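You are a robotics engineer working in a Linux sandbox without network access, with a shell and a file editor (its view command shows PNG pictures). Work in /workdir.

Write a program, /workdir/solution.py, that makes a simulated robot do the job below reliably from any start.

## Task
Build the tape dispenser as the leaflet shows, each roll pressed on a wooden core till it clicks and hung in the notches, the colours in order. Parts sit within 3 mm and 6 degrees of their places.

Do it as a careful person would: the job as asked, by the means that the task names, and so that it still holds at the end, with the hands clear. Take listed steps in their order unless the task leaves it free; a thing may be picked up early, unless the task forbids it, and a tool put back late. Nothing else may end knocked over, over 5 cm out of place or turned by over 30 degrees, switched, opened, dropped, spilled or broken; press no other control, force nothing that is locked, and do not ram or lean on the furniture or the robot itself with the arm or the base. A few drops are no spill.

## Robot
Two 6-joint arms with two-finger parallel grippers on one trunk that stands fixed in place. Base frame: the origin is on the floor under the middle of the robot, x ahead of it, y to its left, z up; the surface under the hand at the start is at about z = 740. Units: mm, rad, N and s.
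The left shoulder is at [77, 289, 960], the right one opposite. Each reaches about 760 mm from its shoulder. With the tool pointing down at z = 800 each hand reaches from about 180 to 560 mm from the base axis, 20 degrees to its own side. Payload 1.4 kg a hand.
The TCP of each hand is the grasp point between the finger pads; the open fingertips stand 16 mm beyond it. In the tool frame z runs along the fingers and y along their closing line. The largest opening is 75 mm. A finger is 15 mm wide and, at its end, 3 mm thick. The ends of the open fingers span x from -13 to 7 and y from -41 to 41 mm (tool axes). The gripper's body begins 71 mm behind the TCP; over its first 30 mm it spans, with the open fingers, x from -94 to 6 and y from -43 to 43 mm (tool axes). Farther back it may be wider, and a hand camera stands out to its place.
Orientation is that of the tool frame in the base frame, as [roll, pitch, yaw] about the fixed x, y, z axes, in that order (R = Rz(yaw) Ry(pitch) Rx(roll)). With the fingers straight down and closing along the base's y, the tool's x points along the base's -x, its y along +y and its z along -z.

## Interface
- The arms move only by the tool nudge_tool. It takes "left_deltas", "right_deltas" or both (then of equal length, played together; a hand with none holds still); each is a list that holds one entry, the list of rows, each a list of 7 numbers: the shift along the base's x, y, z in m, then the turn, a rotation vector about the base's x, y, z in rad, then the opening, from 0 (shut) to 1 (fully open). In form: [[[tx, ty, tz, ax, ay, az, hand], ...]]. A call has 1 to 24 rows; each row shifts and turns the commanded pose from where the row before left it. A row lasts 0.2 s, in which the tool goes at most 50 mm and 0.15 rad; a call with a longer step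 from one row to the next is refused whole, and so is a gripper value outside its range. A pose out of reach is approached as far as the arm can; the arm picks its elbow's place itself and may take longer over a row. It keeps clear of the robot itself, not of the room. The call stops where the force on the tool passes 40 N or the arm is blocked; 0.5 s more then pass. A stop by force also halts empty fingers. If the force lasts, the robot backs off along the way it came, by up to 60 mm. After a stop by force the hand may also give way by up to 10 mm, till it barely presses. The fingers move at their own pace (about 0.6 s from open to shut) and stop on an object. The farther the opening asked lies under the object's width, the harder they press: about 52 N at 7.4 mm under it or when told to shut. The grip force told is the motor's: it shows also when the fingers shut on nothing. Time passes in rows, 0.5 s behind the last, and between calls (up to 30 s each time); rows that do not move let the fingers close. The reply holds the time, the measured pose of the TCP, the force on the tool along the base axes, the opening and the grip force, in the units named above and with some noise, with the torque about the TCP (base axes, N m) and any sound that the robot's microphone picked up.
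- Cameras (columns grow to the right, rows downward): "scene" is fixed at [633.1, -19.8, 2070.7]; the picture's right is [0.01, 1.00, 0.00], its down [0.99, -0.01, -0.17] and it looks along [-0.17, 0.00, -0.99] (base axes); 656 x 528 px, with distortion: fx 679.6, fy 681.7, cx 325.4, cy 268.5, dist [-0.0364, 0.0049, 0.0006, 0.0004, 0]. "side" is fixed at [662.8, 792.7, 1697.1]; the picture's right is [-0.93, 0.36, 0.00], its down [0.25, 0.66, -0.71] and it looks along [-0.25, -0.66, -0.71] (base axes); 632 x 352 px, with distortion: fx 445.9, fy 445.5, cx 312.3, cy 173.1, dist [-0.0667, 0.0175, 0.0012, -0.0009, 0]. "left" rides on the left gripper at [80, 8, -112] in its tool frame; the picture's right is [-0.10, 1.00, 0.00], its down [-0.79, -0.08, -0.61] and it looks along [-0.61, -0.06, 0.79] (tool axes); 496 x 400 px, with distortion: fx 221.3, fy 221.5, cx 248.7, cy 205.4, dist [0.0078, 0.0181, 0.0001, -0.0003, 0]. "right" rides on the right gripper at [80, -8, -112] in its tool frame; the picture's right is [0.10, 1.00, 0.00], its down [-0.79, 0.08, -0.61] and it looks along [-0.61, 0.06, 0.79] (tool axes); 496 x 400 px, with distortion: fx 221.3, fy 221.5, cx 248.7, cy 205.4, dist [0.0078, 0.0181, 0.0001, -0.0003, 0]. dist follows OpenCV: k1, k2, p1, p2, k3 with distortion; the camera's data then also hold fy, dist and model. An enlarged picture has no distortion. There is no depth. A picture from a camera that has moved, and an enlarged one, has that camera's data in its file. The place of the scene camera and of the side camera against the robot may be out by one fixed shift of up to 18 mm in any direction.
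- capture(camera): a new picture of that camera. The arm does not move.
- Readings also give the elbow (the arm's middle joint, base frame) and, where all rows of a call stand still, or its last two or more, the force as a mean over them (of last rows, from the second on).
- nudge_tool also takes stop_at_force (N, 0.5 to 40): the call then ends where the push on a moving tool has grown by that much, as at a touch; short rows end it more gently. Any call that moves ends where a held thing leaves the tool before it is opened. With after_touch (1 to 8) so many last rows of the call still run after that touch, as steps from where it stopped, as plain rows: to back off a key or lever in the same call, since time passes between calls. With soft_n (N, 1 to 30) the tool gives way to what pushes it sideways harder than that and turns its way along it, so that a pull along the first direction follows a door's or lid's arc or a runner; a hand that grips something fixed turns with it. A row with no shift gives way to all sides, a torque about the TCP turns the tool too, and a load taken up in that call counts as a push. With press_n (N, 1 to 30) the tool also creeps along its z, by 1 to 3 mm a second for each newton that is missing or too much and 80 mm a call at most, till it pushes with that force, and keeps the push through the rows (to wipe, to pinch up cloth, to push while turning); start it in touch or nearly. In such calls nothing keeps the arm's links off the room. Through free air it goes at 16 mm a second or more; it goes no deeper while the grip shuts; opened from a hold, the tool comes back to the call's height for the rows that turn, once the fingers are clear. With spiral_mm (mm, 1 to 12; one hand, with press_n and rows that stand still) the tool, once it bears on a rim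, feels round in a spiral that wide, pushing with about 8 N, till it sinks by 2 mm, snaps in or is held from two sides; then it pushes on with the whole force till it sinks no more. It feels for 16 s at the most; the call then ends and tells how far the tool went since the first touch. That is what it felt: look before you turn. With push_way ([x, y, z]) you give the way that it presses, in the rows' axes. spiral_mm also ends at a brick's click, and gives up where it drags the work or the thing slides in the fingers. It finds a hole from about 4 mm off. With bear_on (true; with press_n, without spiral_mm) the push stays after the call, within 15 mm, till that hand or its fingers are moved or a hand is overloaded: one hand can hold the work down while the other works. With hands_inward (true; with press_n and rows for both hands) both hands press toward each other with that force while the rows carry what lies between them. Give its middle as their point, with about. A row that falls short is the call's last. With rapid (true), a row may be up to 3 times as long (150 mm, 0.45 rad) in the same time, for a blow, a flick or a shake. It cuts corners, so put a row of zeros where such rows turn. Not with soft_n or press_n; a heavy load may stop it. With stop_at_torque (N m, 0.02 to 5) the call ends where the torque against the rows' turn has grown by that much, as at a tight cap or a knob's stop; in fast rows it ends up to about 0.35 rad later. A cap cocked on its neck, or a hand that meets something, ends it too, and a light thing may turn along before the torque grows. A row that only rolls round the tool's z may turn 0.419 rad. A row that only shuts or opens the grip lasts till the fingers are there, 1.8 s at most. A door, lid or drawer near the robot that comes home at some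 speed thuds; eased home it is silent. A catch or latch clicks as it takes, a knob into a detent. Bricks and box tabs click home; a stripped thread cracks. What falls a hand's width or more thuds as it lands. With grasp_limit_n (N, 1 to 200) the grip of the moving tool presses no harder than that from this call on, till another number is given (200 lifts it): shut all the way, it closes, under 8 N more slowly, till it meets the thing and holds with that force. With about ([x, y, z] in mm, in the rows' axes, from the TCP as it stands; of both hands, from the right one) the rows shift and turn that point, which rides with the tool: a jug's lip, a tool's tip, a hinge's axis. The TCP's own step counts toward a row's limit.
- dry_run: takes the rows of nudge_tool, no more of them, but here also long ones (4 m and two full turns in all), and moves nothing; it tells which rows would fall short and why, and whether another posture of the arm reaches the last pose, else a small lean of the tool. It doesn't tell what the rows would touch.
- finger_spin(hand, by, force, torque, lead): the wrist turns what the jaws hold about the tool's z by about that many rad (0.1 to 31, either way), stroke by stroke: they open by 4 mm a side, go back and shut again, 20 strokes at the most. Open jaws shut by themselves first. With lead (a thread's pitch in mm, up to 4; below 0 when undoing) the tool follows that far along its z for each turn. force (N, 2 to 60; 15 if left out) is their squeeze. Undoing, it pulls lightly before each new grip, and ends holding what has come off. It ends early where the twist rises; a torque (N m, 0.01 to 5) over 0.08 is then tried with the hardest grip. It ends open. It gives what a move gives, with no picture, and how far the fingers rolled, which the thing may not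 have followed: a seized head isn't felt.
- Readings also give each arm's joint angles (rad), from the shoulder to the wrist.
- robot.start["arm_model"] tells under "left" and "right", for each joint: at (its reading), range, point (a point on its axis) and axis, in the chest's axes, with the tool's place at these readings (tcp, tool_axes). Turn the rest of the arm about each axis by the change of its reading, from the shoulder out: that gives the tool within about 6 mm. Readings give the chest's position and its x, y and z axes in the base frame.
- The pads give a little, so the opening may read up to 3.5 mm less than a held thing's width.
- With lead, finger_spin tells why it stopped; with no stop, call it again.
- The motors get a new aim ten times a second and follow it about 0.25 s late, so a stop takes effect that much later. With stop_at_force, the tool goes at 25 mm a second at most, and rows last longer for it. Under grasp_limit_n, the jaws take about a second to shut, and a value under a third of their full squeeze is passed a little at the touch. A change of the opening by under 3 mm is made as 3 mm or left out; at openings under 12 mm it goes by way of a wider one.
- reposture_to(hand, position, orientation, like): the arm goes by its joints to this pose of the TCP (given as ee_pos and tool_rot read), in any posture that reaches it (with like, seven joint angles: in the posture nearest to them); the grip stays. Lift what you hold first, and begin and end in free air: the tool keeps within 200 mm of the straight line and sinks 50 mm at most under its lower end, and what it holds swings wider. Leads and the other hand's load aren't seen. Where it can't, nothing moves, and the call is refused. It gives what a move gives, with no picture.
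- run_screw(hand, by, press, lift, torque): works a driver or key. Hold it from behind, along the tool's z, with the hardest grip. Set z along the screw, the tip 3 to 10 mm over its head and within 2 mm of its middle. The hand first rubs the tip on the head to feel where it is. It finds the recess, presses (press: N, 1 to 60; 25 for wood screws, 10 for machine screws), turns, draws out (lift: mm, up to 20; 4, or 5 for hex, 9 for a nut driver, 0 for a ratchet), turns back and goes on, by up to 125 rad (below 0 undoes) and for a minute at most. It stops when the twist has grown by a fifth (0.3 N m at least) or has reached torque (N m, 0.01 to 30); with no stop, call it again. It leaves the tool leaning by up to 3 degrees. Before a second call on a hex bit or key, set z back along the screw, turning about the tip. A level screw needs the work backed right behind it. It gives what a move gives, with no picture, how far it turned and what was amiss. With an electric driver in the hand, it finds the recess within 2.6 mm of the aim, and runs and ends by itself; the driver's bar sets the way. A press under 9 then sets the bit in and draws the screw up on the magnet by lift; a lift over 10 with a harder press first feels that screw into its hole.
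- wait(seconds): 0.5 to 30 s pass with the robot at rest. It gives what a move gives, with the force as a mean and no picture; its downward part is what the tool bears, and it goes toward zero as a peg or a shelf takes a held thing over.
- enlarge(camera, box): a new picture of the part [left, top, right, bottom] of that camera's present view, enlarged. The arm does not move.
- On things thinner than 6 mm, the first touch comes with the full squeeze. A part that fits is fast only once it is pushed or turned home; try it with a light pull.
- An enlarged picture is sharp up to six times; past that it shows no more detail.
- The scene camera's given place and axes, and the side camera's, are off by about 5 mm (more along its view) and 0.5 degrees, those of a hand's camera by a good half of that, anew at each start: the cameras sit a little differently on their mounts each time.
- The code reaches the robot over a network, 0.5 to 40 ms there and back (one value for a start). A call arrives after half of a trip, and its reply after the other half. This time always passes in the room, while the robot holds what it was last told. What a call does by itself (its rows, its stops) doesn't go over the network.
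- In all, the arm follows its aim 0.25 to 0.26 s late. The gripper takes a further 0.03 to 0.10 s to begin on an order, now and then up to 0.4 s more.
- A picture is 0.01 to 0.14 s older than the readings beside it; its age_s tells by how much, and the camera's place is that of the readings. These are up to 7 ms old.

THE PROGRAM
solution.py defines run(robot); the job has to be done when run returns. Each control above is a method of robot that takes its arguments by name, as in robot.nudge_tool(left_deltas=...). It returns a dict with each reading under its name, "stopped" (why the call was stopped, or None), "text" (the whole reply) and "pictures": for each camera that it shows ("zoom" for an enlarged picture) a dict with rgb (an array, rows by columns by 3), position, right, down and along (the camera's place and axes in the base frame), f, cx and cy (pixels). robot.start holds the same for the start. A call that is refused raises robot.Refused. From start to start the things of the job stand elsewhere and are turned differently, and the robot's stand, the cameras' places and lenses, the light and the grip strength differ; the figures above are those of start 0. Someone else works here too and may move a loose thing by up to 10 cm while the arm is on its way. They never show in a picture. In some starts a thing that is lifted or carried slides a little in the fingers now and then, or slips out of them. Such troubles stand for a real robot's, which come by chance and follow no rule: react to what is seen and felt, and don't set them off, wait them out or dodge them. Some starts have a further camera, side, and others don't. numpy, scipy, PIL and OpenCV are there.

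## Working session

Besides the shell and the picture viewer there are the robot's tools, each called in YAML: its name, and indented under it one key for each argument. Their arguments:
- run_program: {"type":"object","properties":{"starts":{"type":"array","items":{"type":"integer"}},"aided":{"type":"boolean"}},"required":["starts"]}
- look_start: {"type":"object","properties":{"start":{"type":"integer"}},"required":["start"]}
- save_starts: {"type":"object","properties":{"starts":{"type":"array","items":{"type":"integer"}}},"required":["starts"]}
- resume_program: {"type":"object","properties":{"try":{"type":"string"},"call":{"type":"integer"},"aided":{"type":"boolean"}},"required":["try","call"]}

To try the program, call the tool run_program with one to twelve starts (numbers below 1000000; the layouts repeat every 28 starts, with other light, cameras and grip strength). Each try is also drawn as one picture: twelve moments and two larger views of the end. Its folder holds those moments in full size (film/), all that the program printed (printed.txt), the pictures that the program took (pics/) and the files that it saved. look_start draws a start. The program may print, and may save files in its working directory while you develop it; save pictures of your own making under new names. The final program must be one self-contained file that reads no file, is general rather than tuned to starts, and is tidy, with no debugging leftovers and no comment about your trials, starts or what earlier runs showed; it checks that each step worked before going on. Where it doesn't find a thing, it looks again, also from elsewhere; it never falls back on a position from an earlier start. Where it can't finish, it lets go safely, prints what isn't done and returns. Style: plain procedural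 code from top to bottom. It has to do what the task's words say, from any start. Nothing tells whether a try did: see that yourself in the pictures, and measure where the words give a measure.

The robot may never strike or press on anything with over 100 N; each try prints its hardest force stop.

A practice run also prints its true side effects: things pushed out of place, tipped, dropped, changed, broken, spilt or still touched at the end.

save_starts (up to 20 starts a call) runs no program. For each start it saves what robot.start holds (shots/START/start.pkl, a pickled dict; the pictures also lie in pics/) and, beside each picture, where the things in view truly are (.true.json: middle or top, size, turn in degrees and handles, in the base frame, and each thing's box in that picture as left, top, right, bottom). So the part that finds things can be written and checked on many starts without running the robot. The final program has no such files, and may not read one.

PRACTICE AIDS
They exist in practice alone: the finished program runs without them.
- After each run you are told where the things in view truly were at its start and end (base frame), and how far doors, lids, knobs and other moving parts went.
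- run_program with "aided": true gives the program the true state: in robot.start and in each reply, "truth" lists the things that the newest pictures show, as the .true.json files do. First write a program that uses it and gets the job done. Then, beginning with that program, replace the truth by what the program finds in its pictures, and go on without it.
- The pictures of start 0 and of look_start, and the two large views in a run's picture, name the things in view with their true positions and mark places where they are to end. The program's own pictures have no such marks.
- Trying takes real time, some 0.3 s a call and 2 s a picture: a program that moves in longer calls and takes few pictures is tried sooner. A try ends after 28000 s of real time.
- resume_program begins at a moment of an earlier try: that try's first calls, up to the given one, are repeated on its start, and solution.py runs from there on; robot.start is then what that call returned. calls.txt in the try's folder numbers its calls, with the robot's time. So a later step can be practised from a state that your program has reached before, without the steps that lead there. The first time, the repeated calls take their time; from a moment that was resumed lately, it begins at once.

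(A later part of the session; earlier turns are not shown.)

```bash
cd /workdir; wc -l src/*.py dev/hook.py; cat mk.sh
```

```text
  151 src/a_math.py
  186 src/b_camera.py
  241 src/c_shapes.py
  162 src/c_sight.py
  407 src/d_arm.py
  184 src/e_find.py
  167 src/f_plan.py
  226 src/g_hands.py
  115 src/h_job.py
  110 dev/hook.py
 1949 total
#!/bin/bash
cd /workdir; cat src/*.py "$@" > solution.py; python -m py_compile solution.py
```

```bash
cd /workdir; cat src/a_math.py src/c_shapes.py
```

```text
"""Builds the tape dispenser of the leaflet with two soft arms.

All places are kept in the frame of the grid on the cutting mat (x along the bench, y away from the robot, z up,
mm), which every camera can see. The arms are calibrated against that grid, and each grasp and each fit is
steered by pictures from the hand's own camera.
"""
import itertools
from types import SimpleNamespace

import cv2
import numpy as np
from scipy.ndimage import gaussian_filter1d, maximum_filter1d
from scipy.spatial import ConvexHull
from scipy.spatial.transform import Rotation

job = SimpleNamespace()


class Trouble(Exception):
    """A step that cannot go on as planned."""


# ---------------------------------------------------------------- poses

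def turn(vector):
    return cv2.Rodrigues(np.asarray(vector, float))[0]


def rx(angle):
    return turn([angle, 0, 0])


def ry(angle):
    return turn([0, angle, 0])


def rz(angle):
    return turn([0, 0, angle])


def pose(rotation=None, place=(0, 0, 0)):
    T = np.eye(4)
    T[:3, 3] = place
    if rotation is not None:
        T[:3, :3] = rotation
    return T


def shift(x=0.0, y=0.0, z=0.0):
    return pose(None, (x, y, z))


def flat(x, y, yaw=0.0, z=0.0):
    return pose(rz(yaw), (x, y, z))


def yaw_of(T):
    return np.arctan2(T[1, 0], T[0, 0])


def inverse(T):
    return pose(T[:3, :3].T, -T[:3, :3].T @ T[:3, 3])


def apply(T, points):
    return np.asarray(points, float) @ T[:3, :3].T + T[:3, 3]


def twist(T, x):
    """T shifted by x[:3] and turned about its own origin by x[3:], both in the outer axes."""
    return pose(turn(x[3:]) @ T[:3, :3], T[:3, 3] + x[:3])


def gap(T, origin):
    """The twist that leads from origin to T."""
    return np.r_[T[:3, 3] - origin[:3, 3], Rotation.from_matrix(T[:3, :3] @ origin[:3, :3].T).as_rotvec()]


def lever(offset):
    """What a small twist at one point comes to at a point that far from it."""
    J = np.eye(6)
    J[:3, 3:] = np.cross(np.eye(3), offset).T
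    return J


def between(first, last, step, step_angle=0.1):
    """Poses along the straight way from first (left out) to last."""
    x = gap(last, first)
    count = int(max(np.linalg.norm(x[:3]) / step, np.linalg.norm(x[3:]) / step_angle)) + 1
    return [twist(first, x * k / count) for k in range(1, count + 1)]


def pointing(yaw, tilt=0.0):
    """Tool axes with the fingers down, then leant forward by tilt; the camera is on the side away from yaw."""
    return rz(yaw) @ ry(-tilt) @ np.diag([-1.0, 1.0, -1.0])


# ---------------------------------------------------------------- kinematics

JOINT_LOW = np.array([-2.58, -1.53, 0.04, -1.535, 0.04, -2.059])
JOINT_HIGH = np.array([3.01, 2.05, 3.05, 1.535, 3.10, 2.059])
UPPER_ARM, FOREARM, FOREARM_BEND = 264.0, np.hypot(60.0, 245.0), np.arctan2(60.0, 245.0)
STRAIGHT = FOREARM_BEND + 0.12


def chain(side, q):
    """The tool's pose in the base frame, with a point on each joint's axis and these axes."""
    R0 = rz(-side * q[0])
    R1, R2, R3 = (R0 @ ry(angle) for angle in np.cumsum(q[1:4]))
    R4 = R3 @ rx(-side * q[4])
    R5 = R4 @ ry(q[5])
    points = np.cumsum([(60, 300 * side, 960), 20 * R0[:, 0], UPPER_ARM * R1[:, 2], R2 @ (-60, 0, 245),
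                        74 * R3[:, 2], (0, 0, 0)], axis=0)
    axes = np.array([(0, 0, -side), R0[:, 1], R0[:, 1], R0[:, 1], -side * R3[:, 0], R4[:, 1]])
    return pose(R5 @ rx(side * np.pi / 2), points[5] + R5 @ (44, -166.3 * side, 0)), points, axes


def jacobian(points, axes, at):
    return np.vstack([np.cross(axes, at - points).T, axes.T])


def joints_for(side, T):
    """The joint angles for a tool pose in the base frame, or None where the arm is too short."""
    wrist = T[:3, 3] - T[:3, :3] @ (44, 0, 166.3) - (60, 300 * side, 960)
    azimuth = np.arctan2(wrist[1], wrist[0])
    R = rz(-azimuth) @ T[:3, :3]
    swing, pitch = np.arccos(np.clip(-side * R[1, 2], -1, 1)), np.arctan2(R[0, 2], R[2, 2]) % (2 * np.pi)
    out, up = np.hypot(wrist[0], wrist[1]) - 20 - 74 * np.sin(pitch), wrist[2] - 74 * np.cos(pitch)
    cosine = (out ** 2 + up ** 2 - UPPER_ARM ** 2 - FOREARM ** 2) / (2 * UPPER_ARM * FOREARM)
    if abs(cosine) > 1:
        return None
    bend = np.arccos(cosine)
    shoulder = np.arctan2(out, up) - np.arctan2(FOREARM * np.sin(bend), UPPER_ARM + FOREARM * cosine)
    elbow = bend + FOREARM_BEND
    roll = (ry(pitch) @ rx(-side * swing)).T @ R @ rx(-side * np.pi / 2)
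    return np.array([-side * azimuth, shoulder, elbow, pitch - shoulder - elbow, swing,
                     np.arctan2(roll[0, 2], roll[0, 0])])


def gravity_load(side, q):
    """The torque of the arm's own weight on each joint, N m."""
    tool, points, axes = chain(side, q)
    masses = ((1, 1.47, points[1:3].mean(0)), (2, 0.98, points[2:4].mean(0)), (3, 0.8, points[4]),
              (5, 0.7, apply(tool, (-44, 0, -110))))
    load = np.zeros(6)
    for last, mass, centre in masses:
        moment = (centre - points[:last + 1]) * mass * 9.81e-3
        load[:last + 1] += axes[:last + 1, 1] * moment[:, 0] - axes[:last + 1, 0] * moment[:, 1]
    return load


# ---------------------------------------------------------------- shapes of the parts

# How the colour changes on crossing an edge into a part, as weights of red, green and blue.
BRIGHT, DARK, WARM, RED, PALE = (0.4, 0.4, 0.2), (-0.5, -0.4, -0.1), (1.2, 0, -1.2), (1, -1, 0), (0.15, 0.15, 0.7)
BROWN, ANY = (0.5, -0.8, -0.6), (0, 0, 0)
TAPES = {'red': RED, 'yellow': (0.8, 0.4, -1), 'green': (-0.3, 2, -1.5), 'blue': (-0.2, -0.8, 1.2)}
SLOTS, RACK_SLOTS = 29.0 * np.arange(-2, 3), 36.0 * np.arange(-2, 3)
HOLES = [(x, y) for x in (-38.0, 38.0) for y in (-36.0, 36.0)]
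FLOOR, BASE_TOP, JIG_TOP, FULL_OPENING = 6.0, 16.0, 12.0, 75.0
RAIL_SLOT, RAIL_SEAT, NOTCH, NOTCH_SEAT = -33.0, 27.0, 12.2, 37.6
CORE_PIN, CORE_MIDDLE, ROLL_SEAT = 5.0, 14.0, 6.5
CHEEK_PROFILE = [[(-42, 2), (-40.5, 0), (-35, 0), (-35, 39.5), (-36.2, 42), (-42, 42)],
                 [(-35, 0), (-31, 0), (-31, 34), (-35, 34)],
                 [(-31, 0), (-21, 0), (-21, 30), (-24, 42), (-29.8, 42), (-31, 39.5)],
                 [(-21, 0), (-16, 0), (-16, 30), (-21, 30)],
                 [(-16, 0), (7.7, 0), (7.7, 49.5), (5.3, 53), (-3, 51.5), (-8, 47.6), (-16, 30)],
                 [(7.7, 0), (16.7, 0), (16.7, 33.8), (7.7, 33.8)],
                 [(16.7, 0), (40.5, 0), (42, 2), (42, 40), (36, 49), (25, 53), (19.1, 53), (16.7, 49.5)]]


def block(xs, ys, zs):
    return np.array(list(itertools.product(xs, ys, zs)), float)


def ring(radius, z, x=0.0, y=0.0, sides=24):
    angles = np.arange(sides) * 2 * np.pi / sides
    return np.c_[x + radius * np.cos(angles), y + radius * np.sin(angles), np.full(sides, z)]


def drum(radius, low, high, sides=32):
    return np.r_[ring(radius, low, sides=sides), ring(radius, high, sides=sides)]


def rectangle(half_x, front, back, z, x=0.0):
    return np.array([(x - half_x, front, z), (x + half_x, front, z), (x + half_x, back, z), (x - half_x, back, z)])


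def stroke(start, end, inward, faces, tone, spacing):
    """Samples of a straight edge: place, direction, the way into the part, the normals of its two faces, tone."""
    length = np.linalg.norm(end - start)
    count = int(length / spacing) + 1
    places = start + np.outer((np.arange(count) + 0.5) / count, end - start)
    return np.c_[places, np.tile(np.r_[(end - start) / length, inward, *faces, tone], (count, 1))]


def rim(corners, tone, spacing=3.0):
    """Samples of the edge of a flat face whose corners run anticlockwise."""
    normal = np.cross(corners[1] - corners[0], corners[2] - corners[1])
    normal = normal / np.linalg.norm(normal)
    return np.concatenate([stroke(a, b, np.cross(normal, b - a), (normal, -normal), tone, spacing)
                           for a, b in zip(corners, np.roll(corners, -1, axis=0))])


def circle(radius, z, tone, x=0.0, y=0.0):
    sides = 12 + 4 * int(radius / 2.5)
    return rim(ring(radius / np.cos(np.pi / sides), z, x, y, sides), tone, 99)


def outline(piece, tone, spacing=3.0):
    """Samples of all edges of a convex piece; each counts where it is seen as part of the silhouette."""
    hull, rows = ConvexHull(piece), []
    for face, neighbours in enumerate(hull.neighbors):
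        for corner, other in enumerate(neighbours):
            normals = hull.equations[[face, other], :3]
            if other > face and normals[0] @ normals[1] < 0.9999:
                ends = piece[np.delete(hull.simplices[face], corner)]
                rows.append(stroke(*ends, -normals.sum(0), normals, tone, spacing))
    return np.concatenate(rows)


def make_shape(pieces, edges=(), **spots):
    """A union of convex pieces, with the edges that show in pictures and level spots of a known colour."""
    planes = [np.unique(ConvexHull(piece).equations.round(5), axis=0) for piece in pieces]
    corners = np.concatenate(pieces)
    middle = (corners.min(0) + corners.max(0)) / 2
    shape = SimpleNamespace(planes=np.concatenate(planes), first=np.cumsum([0] + [len(p) for p in planes[:-1]]),
                            pieces=pieces, corners=corners, middle=middle, spots=spots, edges=None,
                            radius=np.linalg.norm(corners - middle, axis=1).max())
    if len(edges):
        rows, solid = np.concatenate(edges), new_thing('', shape, np.eye(4))
        place, first, second = rows[:, :3], rows[:, 9:12], rows[:, 12:15]
        exposed = [distance(solid, place + 0.6 * a - 0.3 * b) > 0 for a, b in ((first, second), (second, first))]
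        shape.edges = rows[exposed[0] & (exposed[1] | ((first * second).sum(1) < -0.99))]
        shape.skin = shape.edges[np.unique(np.round(shape.edges[:, :3] / 7), axis=0, return_index=True)[1], :3]
    return shape


def new_thing(name, shape, where, on=None):
    return SimpleNamespace(name=name, shape=shape, pose=where, on=on, lost=False)


def distance(thing, points):
    """A lower bound of each point's distance from the thing; below 0 inside it."""
    planes = thing.shape.planes
    heights = apply(inverse(thing.pose), points) @ planes[:, :3].T + planes[:, 3]
    return np.maximum.reduceat(heights, thing.shape.first, axis=1).min(1)


def hides(thing, points, eye):
    """Which of the points the thing hides from the eye."""
    planes, local = thing.shape.planes, inverse(thing.pose)
    here = apply(local, points) @ planes[:, :3].T + planes[:, 3] + 0.35
    rate = planes[:, :3] @ apply(local, eye) + planes[:, 3] + 0.35 - here
    crossing = -here / np.where(np.abs(rate) < 1e-9, 1e-9, rate)
    enter = np.maximum.reduceat(np.where(rate < 0, crossing, 0), thing.shape.first, axis=1)
    leave = np.minimum.reduceat(np.where(rate < 0, 1, crossing), thing.shape.first, axis=1)
    return (np.maximum(enter, 0) < np.minimum(leave, 1)).any(1)


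def base_shape():
    edges = [rim(rectangle(6.3, -42.5, 42.5, BASE_TOP, x), DARK, 4) for x in SLOTS]
    edges = np.concatenate(edges + [rim(rectangle(75, -42.5, 50.5, BASE_TOP), BRIGHT, 4)])
    stripe = rim(rectangle(75, -50.5, -42.5, BASE_TOP), RED, 4)
    return make_shape([block((-75, 75), (-50.5, 50.5), (0, BASE_TOP))], [edges[edges[:, 1] > -42.4], stripe],
                      red=block(np.arange(-68, 69, 8), [-46.5], [BASE_TOP]),
                      wood=block((-70, -43.5, -14.5, 14.5, 43.5, 70), (-30, 0, 30, 45), [BASE_TOP]))


def jig_shape():
    edges = [rim(rectangle(62, -60, 60, JIG_TOP), BRIGHT, 5)] + [circle(4.7, JIG_TOP, DARK, *hole) for hole in HOLES]
    return make_shape([block((-62, 62), (-60, 60), (0, JIG_TOP))], edges,
                      wood=block(np.arange(-56, 57, 14), np.arange(-54, 55, 18), [JIG_TOP]),
                      mat=rim(rectangle(70, -68, 68, JIG_TOP), ANY, 12)[:, :3])


def cheek_pieces(x=0.0, z=0.0):
    return [np.array([(x + side, u, z + v) for side in (-5, 5) for u, v in piece], float) for piece in CHEEK_PROFILE]


def cheek_shape():
    tops = [rim(rectangle(4.99, front, front + 5.8, 42), BRIGHT, 2) for front in (-42, -29.8)]
    return make_shape(cheek_pieces(), [outline(piece, BROWN, 2.5) for piece in cheek_pieces()] + tops)


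def rack_shape(loaded):
    """The rack, with or without the five cheeks that stand in it."""
    tray = block((-84.7, 84.7), (-49.6, 49.6), (0, JIG_TOP))
    cheeks = [piece for x in RACK_SLOTS for piece in cheek_pieces(x, FLOOR)] if loaded else []
    edges = [rim(rectangle(84.7, -49.6, 49.6, JIG_TOP), BRIGHT, 4), outline(tray, WARM, 5)]
    return make_shape([tray] + cheeks, edges + [outline(piece, BROWN, 8) for piece in cheeks],
                      timber=block(np.arange(-78, 79, 12), np.arange(-42, 43, 12), [JIG_TOP]),
                      mat=rim(rectangle(97, -60, 60, JIG_TOP), ANY, 12)[:, :3])


def holder_shape(loaded):
    """The rail's holder, with or without the rail."""
    tray, rail = block((-79, 79), (-11.9, 11.9), (0, JIG_TOP)), [block((-71, 71), (-1.5, 1.5), (FLOOR, FLOOR + 22))]
    return make_shape([tray] + rail * loaded, [rim(rectangle(79, -11.9, 11.9, JIG_TOP), BRIGHT), outline(tray, WARM, 5)],
                      timber=block(np.arange(-72, 73, 12), (-8, 8), [JIG_TOP]),
                      mat=np.r_[block(np.r_[-70:-20:12, 70:20:-12], (-26, 26), [JIG_TOP]), block((-90, 90), (-8, 8), [JIG_TOP])])


def rail_shape():
    """The rail: a bar with the teeth of its comb below it."""
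    ends = np.r_[-71, np.c_[SLOTS - 5.3, SLOTS + 5.3].ravel(), 71].reshape(-1, 2)
    pieces = [block((-71, 71), (-1.5, 1.5), (7, 22))] + [block(xs, (-1.5, 1.5), (0, 7)) for xs in ends]
    return make_shape(pieces, [outline(piece, ANY, 2.5) for piece in pieces])


def core_pieces():
    body = np.r_[drum(15.3, ROLL_SEAT, 21.7), ring(14, 23, sides=32)]
    return [drum(3.75, 0, 28, 12), drum(17.5, CORE_PIN, ROLL_SEAT), body]


def core_shape():
    _, flange, body = core_pieces()
    return make_shape(core_pieces(), [outline(flange, WARM, 4), outline(body, WARM, 3), circle(3.4, 28, PALE)],
                      core=np.r_[ring(7, 20, sides=8), ring(12, 20, sides=12)])


def roll_shape(colour, z=0.0, core=()):
    """A roll whose lower face lies at z, on the given pieces of a core or by itself."""
    tape = drum(24, z, z + 15, 40)
    edges = [outline(tape, TAPES[colour], 4), circle(17, z + 15, PALE), circle(15.7, z + 15, DARK)]
    return make_shape([tape, *core], edges + [outline(piece, ANY, 4) for piece in core[1:2]],
                      **{colour: ring(20.7, z + 15, sides=16)})


def leaflet_shape():
    front = np.array([(-210, 0, 0), (210, 0, 0), (210, 146, 263), (-210, 146, 263)], float)
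    return make_shape([np.r_[front, block((-210, 210), (0.1, 190), (0, 1))]], [rim(front, PALE, 8)])


def finger_section(z):
    """How far a finger reaches along the tool's -x at that z, and how thick it is there."""
    levels = (-70, -63, -60, -50, -40, -20, 0, 16)
    return (np.interp(z, levels, (-100, -100, -92, -68, -55, -35, -18, -5)),
            np.interp(z, levels, (23, 23, 23, 20, 16, 8, 5.5, 3)))


def finger_shape(sign):
    def slab(levels):
        return np.concatenate([block((finger_section(z)[0], 6), (0, sign * finger_section(z)[1]), [z]) for z in levels])
    return make_shape([slab((16, 0, -20)), slab((-20, -40)), slab((-40, -70))])


def jaws_shape():
    """Both fingers, wide open, as the hand's camera sees them: their near edges lean a little toward it."""
    lean = shift(4.2, 0, 15.7) @ pose(ry(-0.08)) @ shift(-6, 0, -16)
    fingers = [[apply(lean, piece + (0, sign * FULL_OPENING / 2, 0)) for piece in FINGERS[sign].pieces] for sign in FINGERS]
    return make_shape([*fingers[0], *fingers[1], apply(lean, PALM.pieces[0])],
                      [outline(piece, DARK, 2) for pieces in fingers for piece in pieces[:2]])


def finger_balls():
    """Balls (x, y, z, radius) on the skin of one finger, y counted from its inner face."""
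    balls = []
    for z in (16, 12, 8, 4, 0, -5, -10, -15, -21, -28, -36, -44, -52, -60, -68):
        reach, thickness = finger_section(z)
        for x in np.linspace(reach, 6, int((6 - reach) / (4 + 0.14 * (16 - z))) + 2):
            balls += [(x, y, z, 0.04 * (16 - z)) for y in (0, thickness)]
    return np.array(balls)


def body_balls():
    """Balls (x, y, z, radius) that cover the gripper's body, its motors and the hand's camera."""
    balls = [(*point, 8) for point in block(np.linspace(-91, 3, 7), np.linspace(-40, 40, 6), (-75, -96))]
    balls += [(-44, 0, z, 37) for z in (-115, -140, -166, -185)] + [(-88, 0, -111, 22)]
    balls += [(x, 0, -133, 14) for x in (0, 20, 40, 60)]
    return np.array(balls + [(94, 0, -131, 27), (84, 0, -117, 14)], float)


BASE, JIG, CHEEK, RAIL, CORE, LEAFLET = (build() for build in (base_shape, jig_shape, cheek_shape, rail_shape,
                                                               core_shape, leaflet_shape))
RACK, FULL_RACK, HOLDER, FULL_HOLDER = rack_shape(False), rack_shape(True), holder_shape(False), holder_shape(True)
ROLLS = {colour: roll_shape(colour) for colour in TAPES}
SPOOLS = {colour: roll_shape(colour, ROLL_SEAT, core_pieces()) for colour in TAPES}
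FINGERS = {sign: finger_shape(sign) for sign in (-1, 1)}
PALM = make_shape([block((-100, 6), (-43, 43), (-100, -66)), block((-100, -11), (-33, 33), (-215, -100))])
EYE_MOUNT = make_shape([block((-11, 112), (-22, 22), (-150, -108))])
LIMB = make_shape([drum(45, -45, 300, 10)])
TRUNK = make_shape([block((-75, 165), (-430, 430), (800, 875)), drum(30, 800, 1800, 8)]
                   + [drum(50, 800, 1000, 8) + (60, y, 0) for y in (-300, 300)])
JAWS, FINGER_BALLS, BODY_BALLS = jaws_shape(), finger_balls(), body_balls()


def hand_solids(tool, opening):
    fingers = [new_thing('finger', FINGERS[sign], tool @ shift(y=sign * opening / 2)) for sign in FINGERS]
    return fingers + [new_thing('palm', PALM, tool)]
```

```bash
cd /workdir; cat src/d_arm.py
```

```text
# ---------------------------------------------------------------- the arms: what is read, and what is true

JOINT_DOUBT = np.array([1.5, 1.2, 1.5, 2.0, 2.0, 2.0]) * 1e-3
# Per joint: offset of the reading, sag per N m, play under load, play against the last way of turning.
LINK_MEAN = np.r_[np.zeros(6), 0, 0.001, 0.001, 0.006, 0.002, 0, np.zeros(6), -0.003, np.full(5, -0.0007)]
LINK_DOUBT = np.r_[np.full(6, 0.04), 1e-6, 0.002, 0.002, np.full(3, 0.005), 1e-6, np.full(5, 0.002), np.full(6, 0.001)]
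STAND_DOUBT, EYE_DOUBT = np.array([15, 15, 6, 0.015, 0.015, 0.02]), np.array([3, 3, 3, 0.005, 0.005, 0.005])
FRICTION = np.array([0.005, 0.013, 0.009, 0.007, 0.007, 0.006])


def new_arm(name, start, bench):
    """An arm as read at the start, with a first guess of where its shoulder and its camera sit."""
    side = 1.0 if name == 'left' else -1.0
    arm = SimpleNamespace(name=name, side=side, motors=None, slack=np.zeros(6), link_fit=LINK_MEAN.copy(),
                          drift=np.zeros(6), views=[], opening=FULL_OPENING, held=None, grip=None, in_hand=None, heard='',
                          lag=np.c_[np.zeros(6), FRICTION], lag_doubt=np.eye(2) * (FRICTION[:, None, None] / 2) ** 2,
                          eye_doubt=EYE_DOUBT, doubt=np.diag(np.r_[LINK_DOUBT, STAND_DOUBT, EYE_DOUBT] ** 2))
    read_arm(arm, start)
    arm.aim, arm.lens = chain(side, arm.motors)[0], prepare(start['pictures'][name])
    arm.shoulder = arm.first_shoulder = inverse(bench) @ shift(60, 300 * side, 960)
    arm.eye = arm.first_eye = inverse(arm.aim) @ arm.lens.told
    return arm


def read_arm(arm, reply):
    """Takes the motors' angles from a reply, sharpened by the finer reading of the tool's place."""
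    motors = np.array(reply[arm.name + '_joint angles'], float)[[0, 1, 3, 4, 5, 6]]
    tool, points, axes = chain(arm.side, motors)
    read = pose(Rotation.from_euler('xyz', reply[arm.name + '_tool_rot']).as_matrix(), reply[arm.name + '_ee_pos'])
    weights = np.array([0.01, 0.01, 0.01, 1, 1, 1])
    motors += np.linalg.lstsq(np.r_[jacobian(points, axes, tool[:3, 3]) * weights[:, None], np.eye(6)],
                              np.r_[gap(read, tool) * weights, np.zeros(6)], rcond=None)[0]
    if arm.motors is not None:
        arm.slack = np.clip(arm.slack + (motors - arm.motors) / 0.004, -1, 1)
    arm.motors, arm.width = motors, reply[arm.name + '_grip_width']


def link_terms(arm, motors, slack):
    load = gravity_load(arm.side, motors)
    return np.array([np.ones(6), load, np.tanh(load / 0.05), slack])


def link_error(arm, terms):
    return (arm.link_fit.reshape(4, 6) * terms).sum(0)


def links_now(arm):
    """The true angles of the links."""
    return arm.motors + link_error(arm, link_terms(arm, arm.motors, arm.slack)) + arm.drift


def stand(arm):
    """The base frame, as far as this arm goes, in the frame of the mat."""
    return arm.shoulder @ shift(-60, -300 * arm.side, -960)


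def arm_chain(arm, links):
    frame = stand(arm)
    tool, points, axes = chain(arm.side, links)
    return frame @ tool, apply(frame, points), axes @ frame[:3, :3].T


def tool_now(arm):
    return arm_chain(arm, links_now(arm))[0]


def leeway(arm, links):
    """How far the joints are from their stops, and the elbow from being straight."""
    motors = links - arm.link_fit[:6]
    return min((motors - JOINT_LOW).min(), (JOINT_HIGH - motors).min(), (min(links[2], motors[2]) - STRAIGHT) / 2)


def links_for(arm, tool, margin=0.01):
    """The links' angles for a true pose of the tool, or None where it is out of reach."""
    links = joints_for(arm.side, inverse(stand(arm)) @ tool)
    return links if links is not None and leeway(arm, links) > margin else None


def camera_model(arm, motors, terms):
    """Where the hand's camera is expected, how that depends on the fitted figures, and the scatter left."""
    tool, points, axes = arm_chain(arm, motors + link_error(arm, terms))
    camera = tool @ arm.eye
    by_joint = jacobian(points, axes, camera[:3, 3])
    J = np.hstack([np.tile(by_joint, 4) * terms.ravel(), lever(camera[:3, 3] - arm.shoulder[:3, 3]),
                   np.kron(np.eye(2), tool[:3, :3]) @ lever(arm.eye[:3, 3])])
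    return camera, J, by_joint * JOINT_DOUBT ** 2 @ by_joint.T + np.diag([0.3] * 3 + [0.001] * 3) ** 2


def calibrate(arm):
    """Fits the joints' errors and the places of shoulder and camera to all views of the grid so far."""
    prior = np.r_[LINK_DOUBT, STAND_DOUBT, arm.eye_doubt] ** -2.0
    for round_number in range(4 if len(arm.views) < 12 else 1):
        off = np.r_[arm.link_fit - LINK_MEAN, gap(arm.shoulder, arm.first_shoulder),
                    gap(arm.eye @ inverse(arm.first_eye), np.eye(4))]
        H, pull = np.diag(prior), -prior * off
        for view in arm.views:
            camera, J, scatter = camera_model(arm, view.motors, view.terms)
            error, weight = gap(view.camera, camera), np.linalg.inv(scatter)
            if round_number > 1 or len(arm.views) >= 12:
                weight /= 1 + error @ weight @ error / 40
            H, pull = H + J.T @ weight @ J, pull + J.T @ weight @ error
        arm.doubt = np.linalg.inv(H)
        step = arm.doubt @ pull
        arm.link_fit = arm.link_fit + step[:24]
        arm.shoulder, arm.eye = twist(arm.shoulder, step[24:30]), twist(np.eye(4), step[30:]) @ arm.eye


def sight(arm, points=None, loaded=False):
    """A picture of the hand's camera, enlarged around the points; the grid in it corrects the arm's pose.

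    loaded: the hand bears on something, so the picture is of no use for calibrating.
    """
    terms = link_terms(arm, arm.motors, arm.slack)
    guess, J, scatter = camera_model(arm, arm.motors, terms)
    box, arm.lens.pose = None, guess
    if points is not None:
        pixels = np.clip(project(arm.lens, points), 0, arm.lens.size)
        half = np.clip(np.max(np.ptp(pixels, axis=0) / arm.lens.size) / 2 + 0.06, 0.3, 0.5) * arm.lens.size
        middle = np.clip((pixels.min(0) + pixels.max(0)) / 2, half, arm.lens.size - half)
        box = np.r_[middle - half, middle + half]
    picture = photograph(arm.name, box)
    picture.hand = hand_solids(guess @ inverse(arm.eye), arm.width)
    picture.support = localise(picture, grid_lines(picture), guess, J @ arm.doubt @ J.T + scatter * (9 if loaded else 1))
    if picture.support > 300 and not loaded:
        arm.views = [view for view in arm.views if np.abs(view.motors - arm.motors).max() > 0.1
                     or view.terms[3, 0] * terms[3, 0] < 0][-50:]
        arm.views.append(SimpleNamespace(motors=arm.motors, terms=terms, camera=picture.pose))
        calibrate(arm)
    if not picture.support:
        picture.pose = tool_now(arm) @ arm.eye
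    take_bearing(arm, picture)
    return picture


def take_bearing(arm, picture):
    """Puts the arm, and what it holds, where its camera is in a picture just taken."""
    picture.tool, arm.drift = picture.pose @ inverse(arm.eye), np.zeros(6)
    tool, joints, axes = arm_chain(arm, links_now(arm))
    weights = np.array([1, 1, 1, 200, 200, 200])
    by_joint = jacobian(joints, axes, tool[:3, 3]) * weights[:, None]
    arm.drift = np.linalg.solve(by_joint.T @ by_joint + 100 * np.eye(6), by_joint.T @ (gap(picture.tool, tool) * weights))
    picture.hand = hand_solids(picture.tool, arm.width) + arm_solids(partner(arm))
    if arm.held:
        arm.held.pose = picture.tool @ arm.in_hand


def partner(arm):
    return job.arms[arm is job.arms[0]]


# ---------------------------------------------------------------- moving

STILL = np.array([0.5, 0.6, 0.8, 1.3, 1.8, 3.0]) * 1e-3
STIFFNESS = np.array([80.0, 80.0, 80.0, 40.0, 10.0, 10.0])
LAG_SCATTER = np.array([1.5, 2.0, 3.0, 3.0, 2.0, 2.0]) * 1e-3


def send(arm, aims):
    """Plays commanded poses as rows. Returns why the robot stopped, or None."""
    rows, last = [], arm.aim
    for aim in aims:
        for step in between(last, aim, 48, 0.14):
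            x = gap(step, last)
            rows.append([*(x[:3] / 1000).tolist(), *x[3:].tolist(), float(arm.opening / FULL_OPENING)])
            last = step
    arm.heard, stopped = '', None
    for first in range(0, len(rows), 24):
        if not stopped:
            reply = job.robot.nudge_tool(**{arm.name + '_deltas': [rows[first:first + 24]]})
            read_arm(arm, reply)
            arm.heard, stopped = arm.heard + reply['text'], reply['stopped'] or 'out of reach' in reply['text']
    arm.aim = last
    if stopped:
        arm.aim = chain(arm.side, arm.motors + arm.lag[:, 0] * (not reply['stopped']))[0]
        arm.lag_doubt[:, 0, 0] += FRICTION ** 2
    if arm.held:
        arm.held.pose = tool_now(arm) @ arm.in_hand
    return stopped


def follow(arm, path, learn=True, push=0.0):
    """Leads the links along a list of angles, commanding each motor ahead by its friction and its play.

    push is the torque that each joint is to give besides, at the path's end.
    """
    links, motors, slack, moving, aims = links_now(arm), arm.motors, arm.slack, np.zeros(6), []
    first = links
    for goal, torque in zip(path, push * np.ones((len(path), 6))):
        way = np.sign(goal - links) * (np.abs(goal - links) > STILL)
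        links, slack, moving = np.where(way, goal, links), np.where(way, way, slack), np.where(way, way, moving)
        wanted = links - arm.drift - link_error(arm, link_terms(arm, links - arm.link_fit[:6], slack))
        motors = np.where(moving, wanted, motors)
        aims.append(np.clip(motors + arm.lag[:, 0] + moving * arm.lag[:, 1] + torque / STIFFNESS, JOINT_LOW, JOINT_HIGH))
        aims[-1][2] = max(aims[-1][2], STRAIGHT - 0.05)
    stopped = send(arm, [chain(arm.side, aim)[0] for aim in aims])
    change = np.minimum(np.linalg.norm((links - first)[1:]), 1.0)
    arm.lag_doubt = arm.lag_doubt + np.diag([0.1, 0.04]) * FRICTION[:, None, None] ** 2 * (change + 0.02)
    if learn and not stopped:
        for joint in np.nonzero(moving)[0]:
            row, doubt = np.array([1, moving[joint]]), arm.lag_doubt[joint]
            gain = doubt @ row / (row @ doubt @ row + LAG_SCATTER[joint] ** 2)
            arm.lag[joint] += gain * np.clip(motors[joint] - arm.motors[joint], -0.012, 0.012)
            arm.lag_doubt[joint] = doubt - np.outer(gain, row @ doubt)
        arm.lag[:, 1] = np.clip(arm.lag[:, 1], 0.3 * FRICTION, 2.5 * FRICTION)
    return stopped


def straight_path(arm, goal, step):
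    """Link angles along a straight line to a true pose of the tool; the last 4 mm go slowly."""
    start = tool_now(arm)
    x = gap(goal, start)
    length = max(np.linalg.norm(x[:3]), 150 * np.linalg.norm(x[3:]), 1e-6)
    left = [length - way for way in np.arange(step, length - 4, step)] + [min(length, 4) * k for k in (0.9, 0.6, 0.4, 0.2, 0.1, 0)]
    path = [links_for(arm, twist(start, x * (1 - rest / length)), -0.03) for rest in left]
    if any(links is None for links in path):
        raise Trouble(f'the {arm.name} hand cannot reach its goal')
    return path


def glide(arm, goal, step=10.0, learn=True):
    return follow(arm, straight_path(arm, goal, step), learn)


def settle(arm, goal, point, tolerance, tries=4):
    """Nudges the tool till a point of it is read within the tolerance (along the goal's own axes) of its place."""
    for _ in range(tries):
        x = gap(inverse(goal) @ tool_now(arm) @ shift(*point), shift(*point))
        if np.linalg.norm(x[:3] / tolerance) < 1 and np.linalg.norm(x[3:]) < 0.015:
            break
        glide(arm, goal)


def set_opening(arm, opening):
    """Moves the fingers, with the motors of the arm relieved."""
    arm.opening = float(np.clip(opening, 0, FULL_OPENING))
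    return send(arm, [chain(arm.side, arm.motors + arm.lag[:, 0])[0]] * 2)


# ---------------------------------------------------------------- keeping clear

def hand_balls(opening):
    fingers = FINGER_BALLS + (0, opening / 2, 0, 0)
    return np.r_[fingers, fingers * (1, -1, 1, 1), BODY_BALLS]


def limb_solid(start, end, hinge):
    along = (end - start) / np.linalg.norm(end - start)
    return new_thing('arm', LIMB, pose(np.c_[hinge, np.cross(along, hinge), along], start))


def arm_solids(arm, links=None, opening=None):
    """The hand and the arm as things to keep clear of."""
    tool, joints, axes = arm_chain(arm, links_now(arm) if links is None else links)
    solids = hand_solids(tool, arm.width if opening is None else opening) + [new_thing('camera', EYE_MOUNT, tool)]
    return solids + [limb_solid(start, end, axes[1]) for start, end in (joints[1:3], joints[2:4])]


def room_for(points, radii, things):
    """The least gap between balls and the things, or the table."""
    least, middle = (points[:, 2] - radii).min(), points.mean(0)
    reach = (np.linalg.norm(points - middle, axis=1) + radii).max()
    for thing in things:
        centre = apply(thing.pose, thing.shape.middle)
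        if np.linalg.norm(centre - middle) < reach + thing.shape.radius + 30:
            near = np.linalg.norm(points - centre, axis=1) - radii < thing.shape.radius + min(least, 60)
            if near.any():
                least = min(least, (distance(thing, points[near]) - radii[near]).min())
    return least


def clearance(arm, links, opening, things, load=None, floor=0.0):
    """The least gap between hand or arm and the things; load is points carried, in the tool's frame."""
    tool, joints, _ = arm_chain(arm, links)
    balls = hand_balls(opening)
    if load is not None:
        balls = np.r_[balls, np.c_[load, np.full(len(load), 2.0)]]
    points = apply(tool, balls[:, :3])
    limb = np.r_[np.linspace(joints[2], joints[3], 6), joints[4:5]]
    as_read, joints, axes = chain(arm.side, links - arm.link_fit[:6])
    body = [new_thing('trunk', TRUNK, np.eye(4)), limb_solid(joints[1], joints[2], axes[1])]
    return min(room_for(points, balls[:, 3], things), room_for(limb, np.full(len(limb), 48.0), things),
               (points[:, 2] - balls[:, 3]).min() - floor, room_for(apply(as_read, balls[:, :3]), balls[:, 3], body))


def sweep(first, last):
    count = int(np.max(np.abs(last - first) * (18, 18, 16, 12, 11, 9))) + 1
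    return [first + (last - first) * k / count for k in range(1, count + 1)]


def raised(arm, links, lift):
    """The same pose of the tool, higher up, and as much nearer or farther as the arm needs."""
    tool = arm_chain(arm, links)[0]
    outward = tool[:2, 3] - arm.shoulder[:2, 3]
    for back in (0, 20, 40, -30, 70, -60, 100):
        higher = links_for(arm, shift(*(-back * outward / np.linalg.norm(outward)), lift) @ tool)
        if higher is not None:
            return higher
    return links


def route(arm, goal):
    """A list of link angles that leads to goal above all loose things, or None."""
    start, things = links_now(arm), others(arm.held) + arm_solids(partner(arm))
    load = apply(arm.in_hand, arm.held.shape.skin) if arm.held else None
    opening = max(arm.width, arm.opening)
    ends = [clearance(arm, links, opening, things, load, 35) for links in (start, goal)]
    high = np.array([0, -0.1, 1.65, 1.45, np.pi / 2, 0])
    vias = [[]] + [[raised(arm, start, a), raised(arm, goal, b)]
                   for a, b in ((30, 30), (60, 0), (0, 60), (70, 70), (130, 50), (50, 130), (140, 140))]
    vias += [[raised(arm, start, lift), high + start * (1, 0, 0, 0, 0, 0), high + goal * (1, 0, 0, 0, 0, 0),
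              raised(arm, goal, lift)] for lift in (40, 100)]
    rng = np.random.default_rng(0)
    vias += [[np.clip((start + goal) / 2 + rng.normal(0, 0.4, 6), JOINT_LOW + 0.3, JOINT_HIGH - 0.3)] for _ in range(60)]
    for via in vias:
        stops = [start, *via, goal]
        path = [links for a, b in zip(stops, stops[1:]) for links in sweep(a, b)]
        if all(clearance(arm, links, opening, things, load, 35)
               > min(14, ends[0] - 2 + 3 * k, ends[1] - 2 + 3 * (len(path) - 1 - k)) for k, links in enumerate(path)):
            return path
    return None


def travel(arm, goal):
    """Takes the arm through free air to the given link angles."""
    for _ in range(3):
        path = route(arm, goal)
        if path is None:
            raise Trouble(f'the {arm.name} arm finds no free way')
        arm.drift = np.zeros(6)
        start = links_now(arm)
        last = path[-1] - [start, *path][-2]
        stopped = follow(arm, [start + (path[0] - start) * 0.35, *path[:-1], *(path[-1] - last * k for k in (0.3, 0.08, 0))])
        if not stopped and np.abs(links_now(arm) - goal).max() < 0.06:
            return
    raise Trouble(f'the {arm.name} arm is held up on its way')


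def park(arm):
    """Folds the arm away to its own side, out of the other's way and the scene camera's view."""
    goal = np.array([-1.0, -0.3, 1.6, 1.45, np.pi / 2, 0.0]) + arm.link_fit[:6]
    if np.abs(links_now(arm) - goal).max() > 0.1:
        travel(arm, goal)


def mat_agreement(picture, slip):
    """How much of a picture shows the mat where it should, were its camera shifted by slip."""
    moved = SimpleNamespace(**{**vars(picture), 'pose': slip @ picture.pose, 'hand': []})
    pixels = plane_points((8, 8), picture.size - 8, 8)[..., :2].reshape(-1, 2)
    ways = rays(picture, pixels) @ picture.pose[:3, :3].T
    spots = moved.pose[:3, 3] + ways * (picture.pose[2, 3] / np.maximum(-ways[:, 2:], 0.05))
    expected = np.all((spots[:, :2] > MAT_LOW) & (spots[:, :2] < MAT_HIGH), axis=1)
    expected[expected] = in_view(moved, spots[expected], job.things)
    return expected @ (2 * sample(mat_mask(picture), pixels) - 1)


def count_squares(arm, pictures):
    """The grid repeats itself; the outline of the mat tells whether the arm's views are a square out."""
    slips = [shift(x, y) for x in (0, -50, 50) for y in (0, -50, 50)]
    slip = max(slips, key=lambda slip: sum(mat_agreement(picture, slip) for picture in pictures[:5]) - 20 * slip[:2, 3].any())
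    if slip[:2, 3].any():
        for view in arm.views:
            view.camera = slip @ view.camera
        for picture in pictures:
            for placed in [picture] + picture.hand[:3]:
                placed.pose = slip @ placed.pose
        calibrate(arm)
        arm.drift = np.zeros(6)


def gauge_fingers(arm, pictures):
    """Fixes the camera's place in the hand by where its pictures show the open fingers."""
    views = [SimpleNamespace(**{**vars(picture), 'pose': arm.first_eye, 'hand': []}) for picture in pictures]
    found = fit(new_thing('jaws', JAWS, np.eye(4)), views, EYE_DOUBT * (1.3, 1.3, 1.5, 1, 1, 1), blockers=[])
    if found.score > 0.55:
        arm.first_eye, arm.eye_doubt = inverse(found.pose) @ arm.first_eye, found.doubt * (0.3, 0.3, 0.3, 1, 1, 1)
        calibrate(arm)
        arm.drift = np.zeros(6)


def survey(arm):
    """Looks at the grid from varied postures till the arm is calibrated. Returns the pictures."""
    rng, postures, pictures = np.random.default_rng(1), [], []
    for _ in range(3000):
        place = rng.uniform((0, -20, 120), (640, 170, 180))
        outward = np.arctan2(*(place - arm.shoulder[:3, 3])[1::-1])
        lean = pointing(outward + rng.uniform(-1.6, 1.6), rng.uniform(-0.5, 0.3)) @ rx(rng.uniform(-0.35, 0.35))
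        camera, links = pose(lean, place) @ arm.eye, links_for(arm, pose(lean, place), 0.12)
        centre = camera[:2, 3] - camera[:2, 2] * camera[2, 3] / camera[2, 2]
        if links is not None and np.all((centre > MAT_LOW + 70) & (centre < MAT_HIGH - 70)) \
                and clearance(arm, links, FULL_OPENING, job.things) > 50:
            postures.append(links)
        if len(postures) == 60:
            break
    visited = []
    while postures and len(arm.views) < 8 and len(visited) < 14:
        novelty = [min((np.linalg.norm(links - old) for old in visited), default=-np.linalg.norm(links[4:] - (1.57, 0)))
                   for links in postures]
        visited.append(postures.pop(int(np.argmax(novelty))))
        travel(arm, visited[-1])
        pictures += [picture for picture in [sight(arm)] if picture.support]
        count_squares(arm, pictures)
    if len(arm.views) < 4:
        raise Trouble(f'the {arm.name} hand does not find the grid')
    gauge_fingers(arm, pictures)
    return pictures
```

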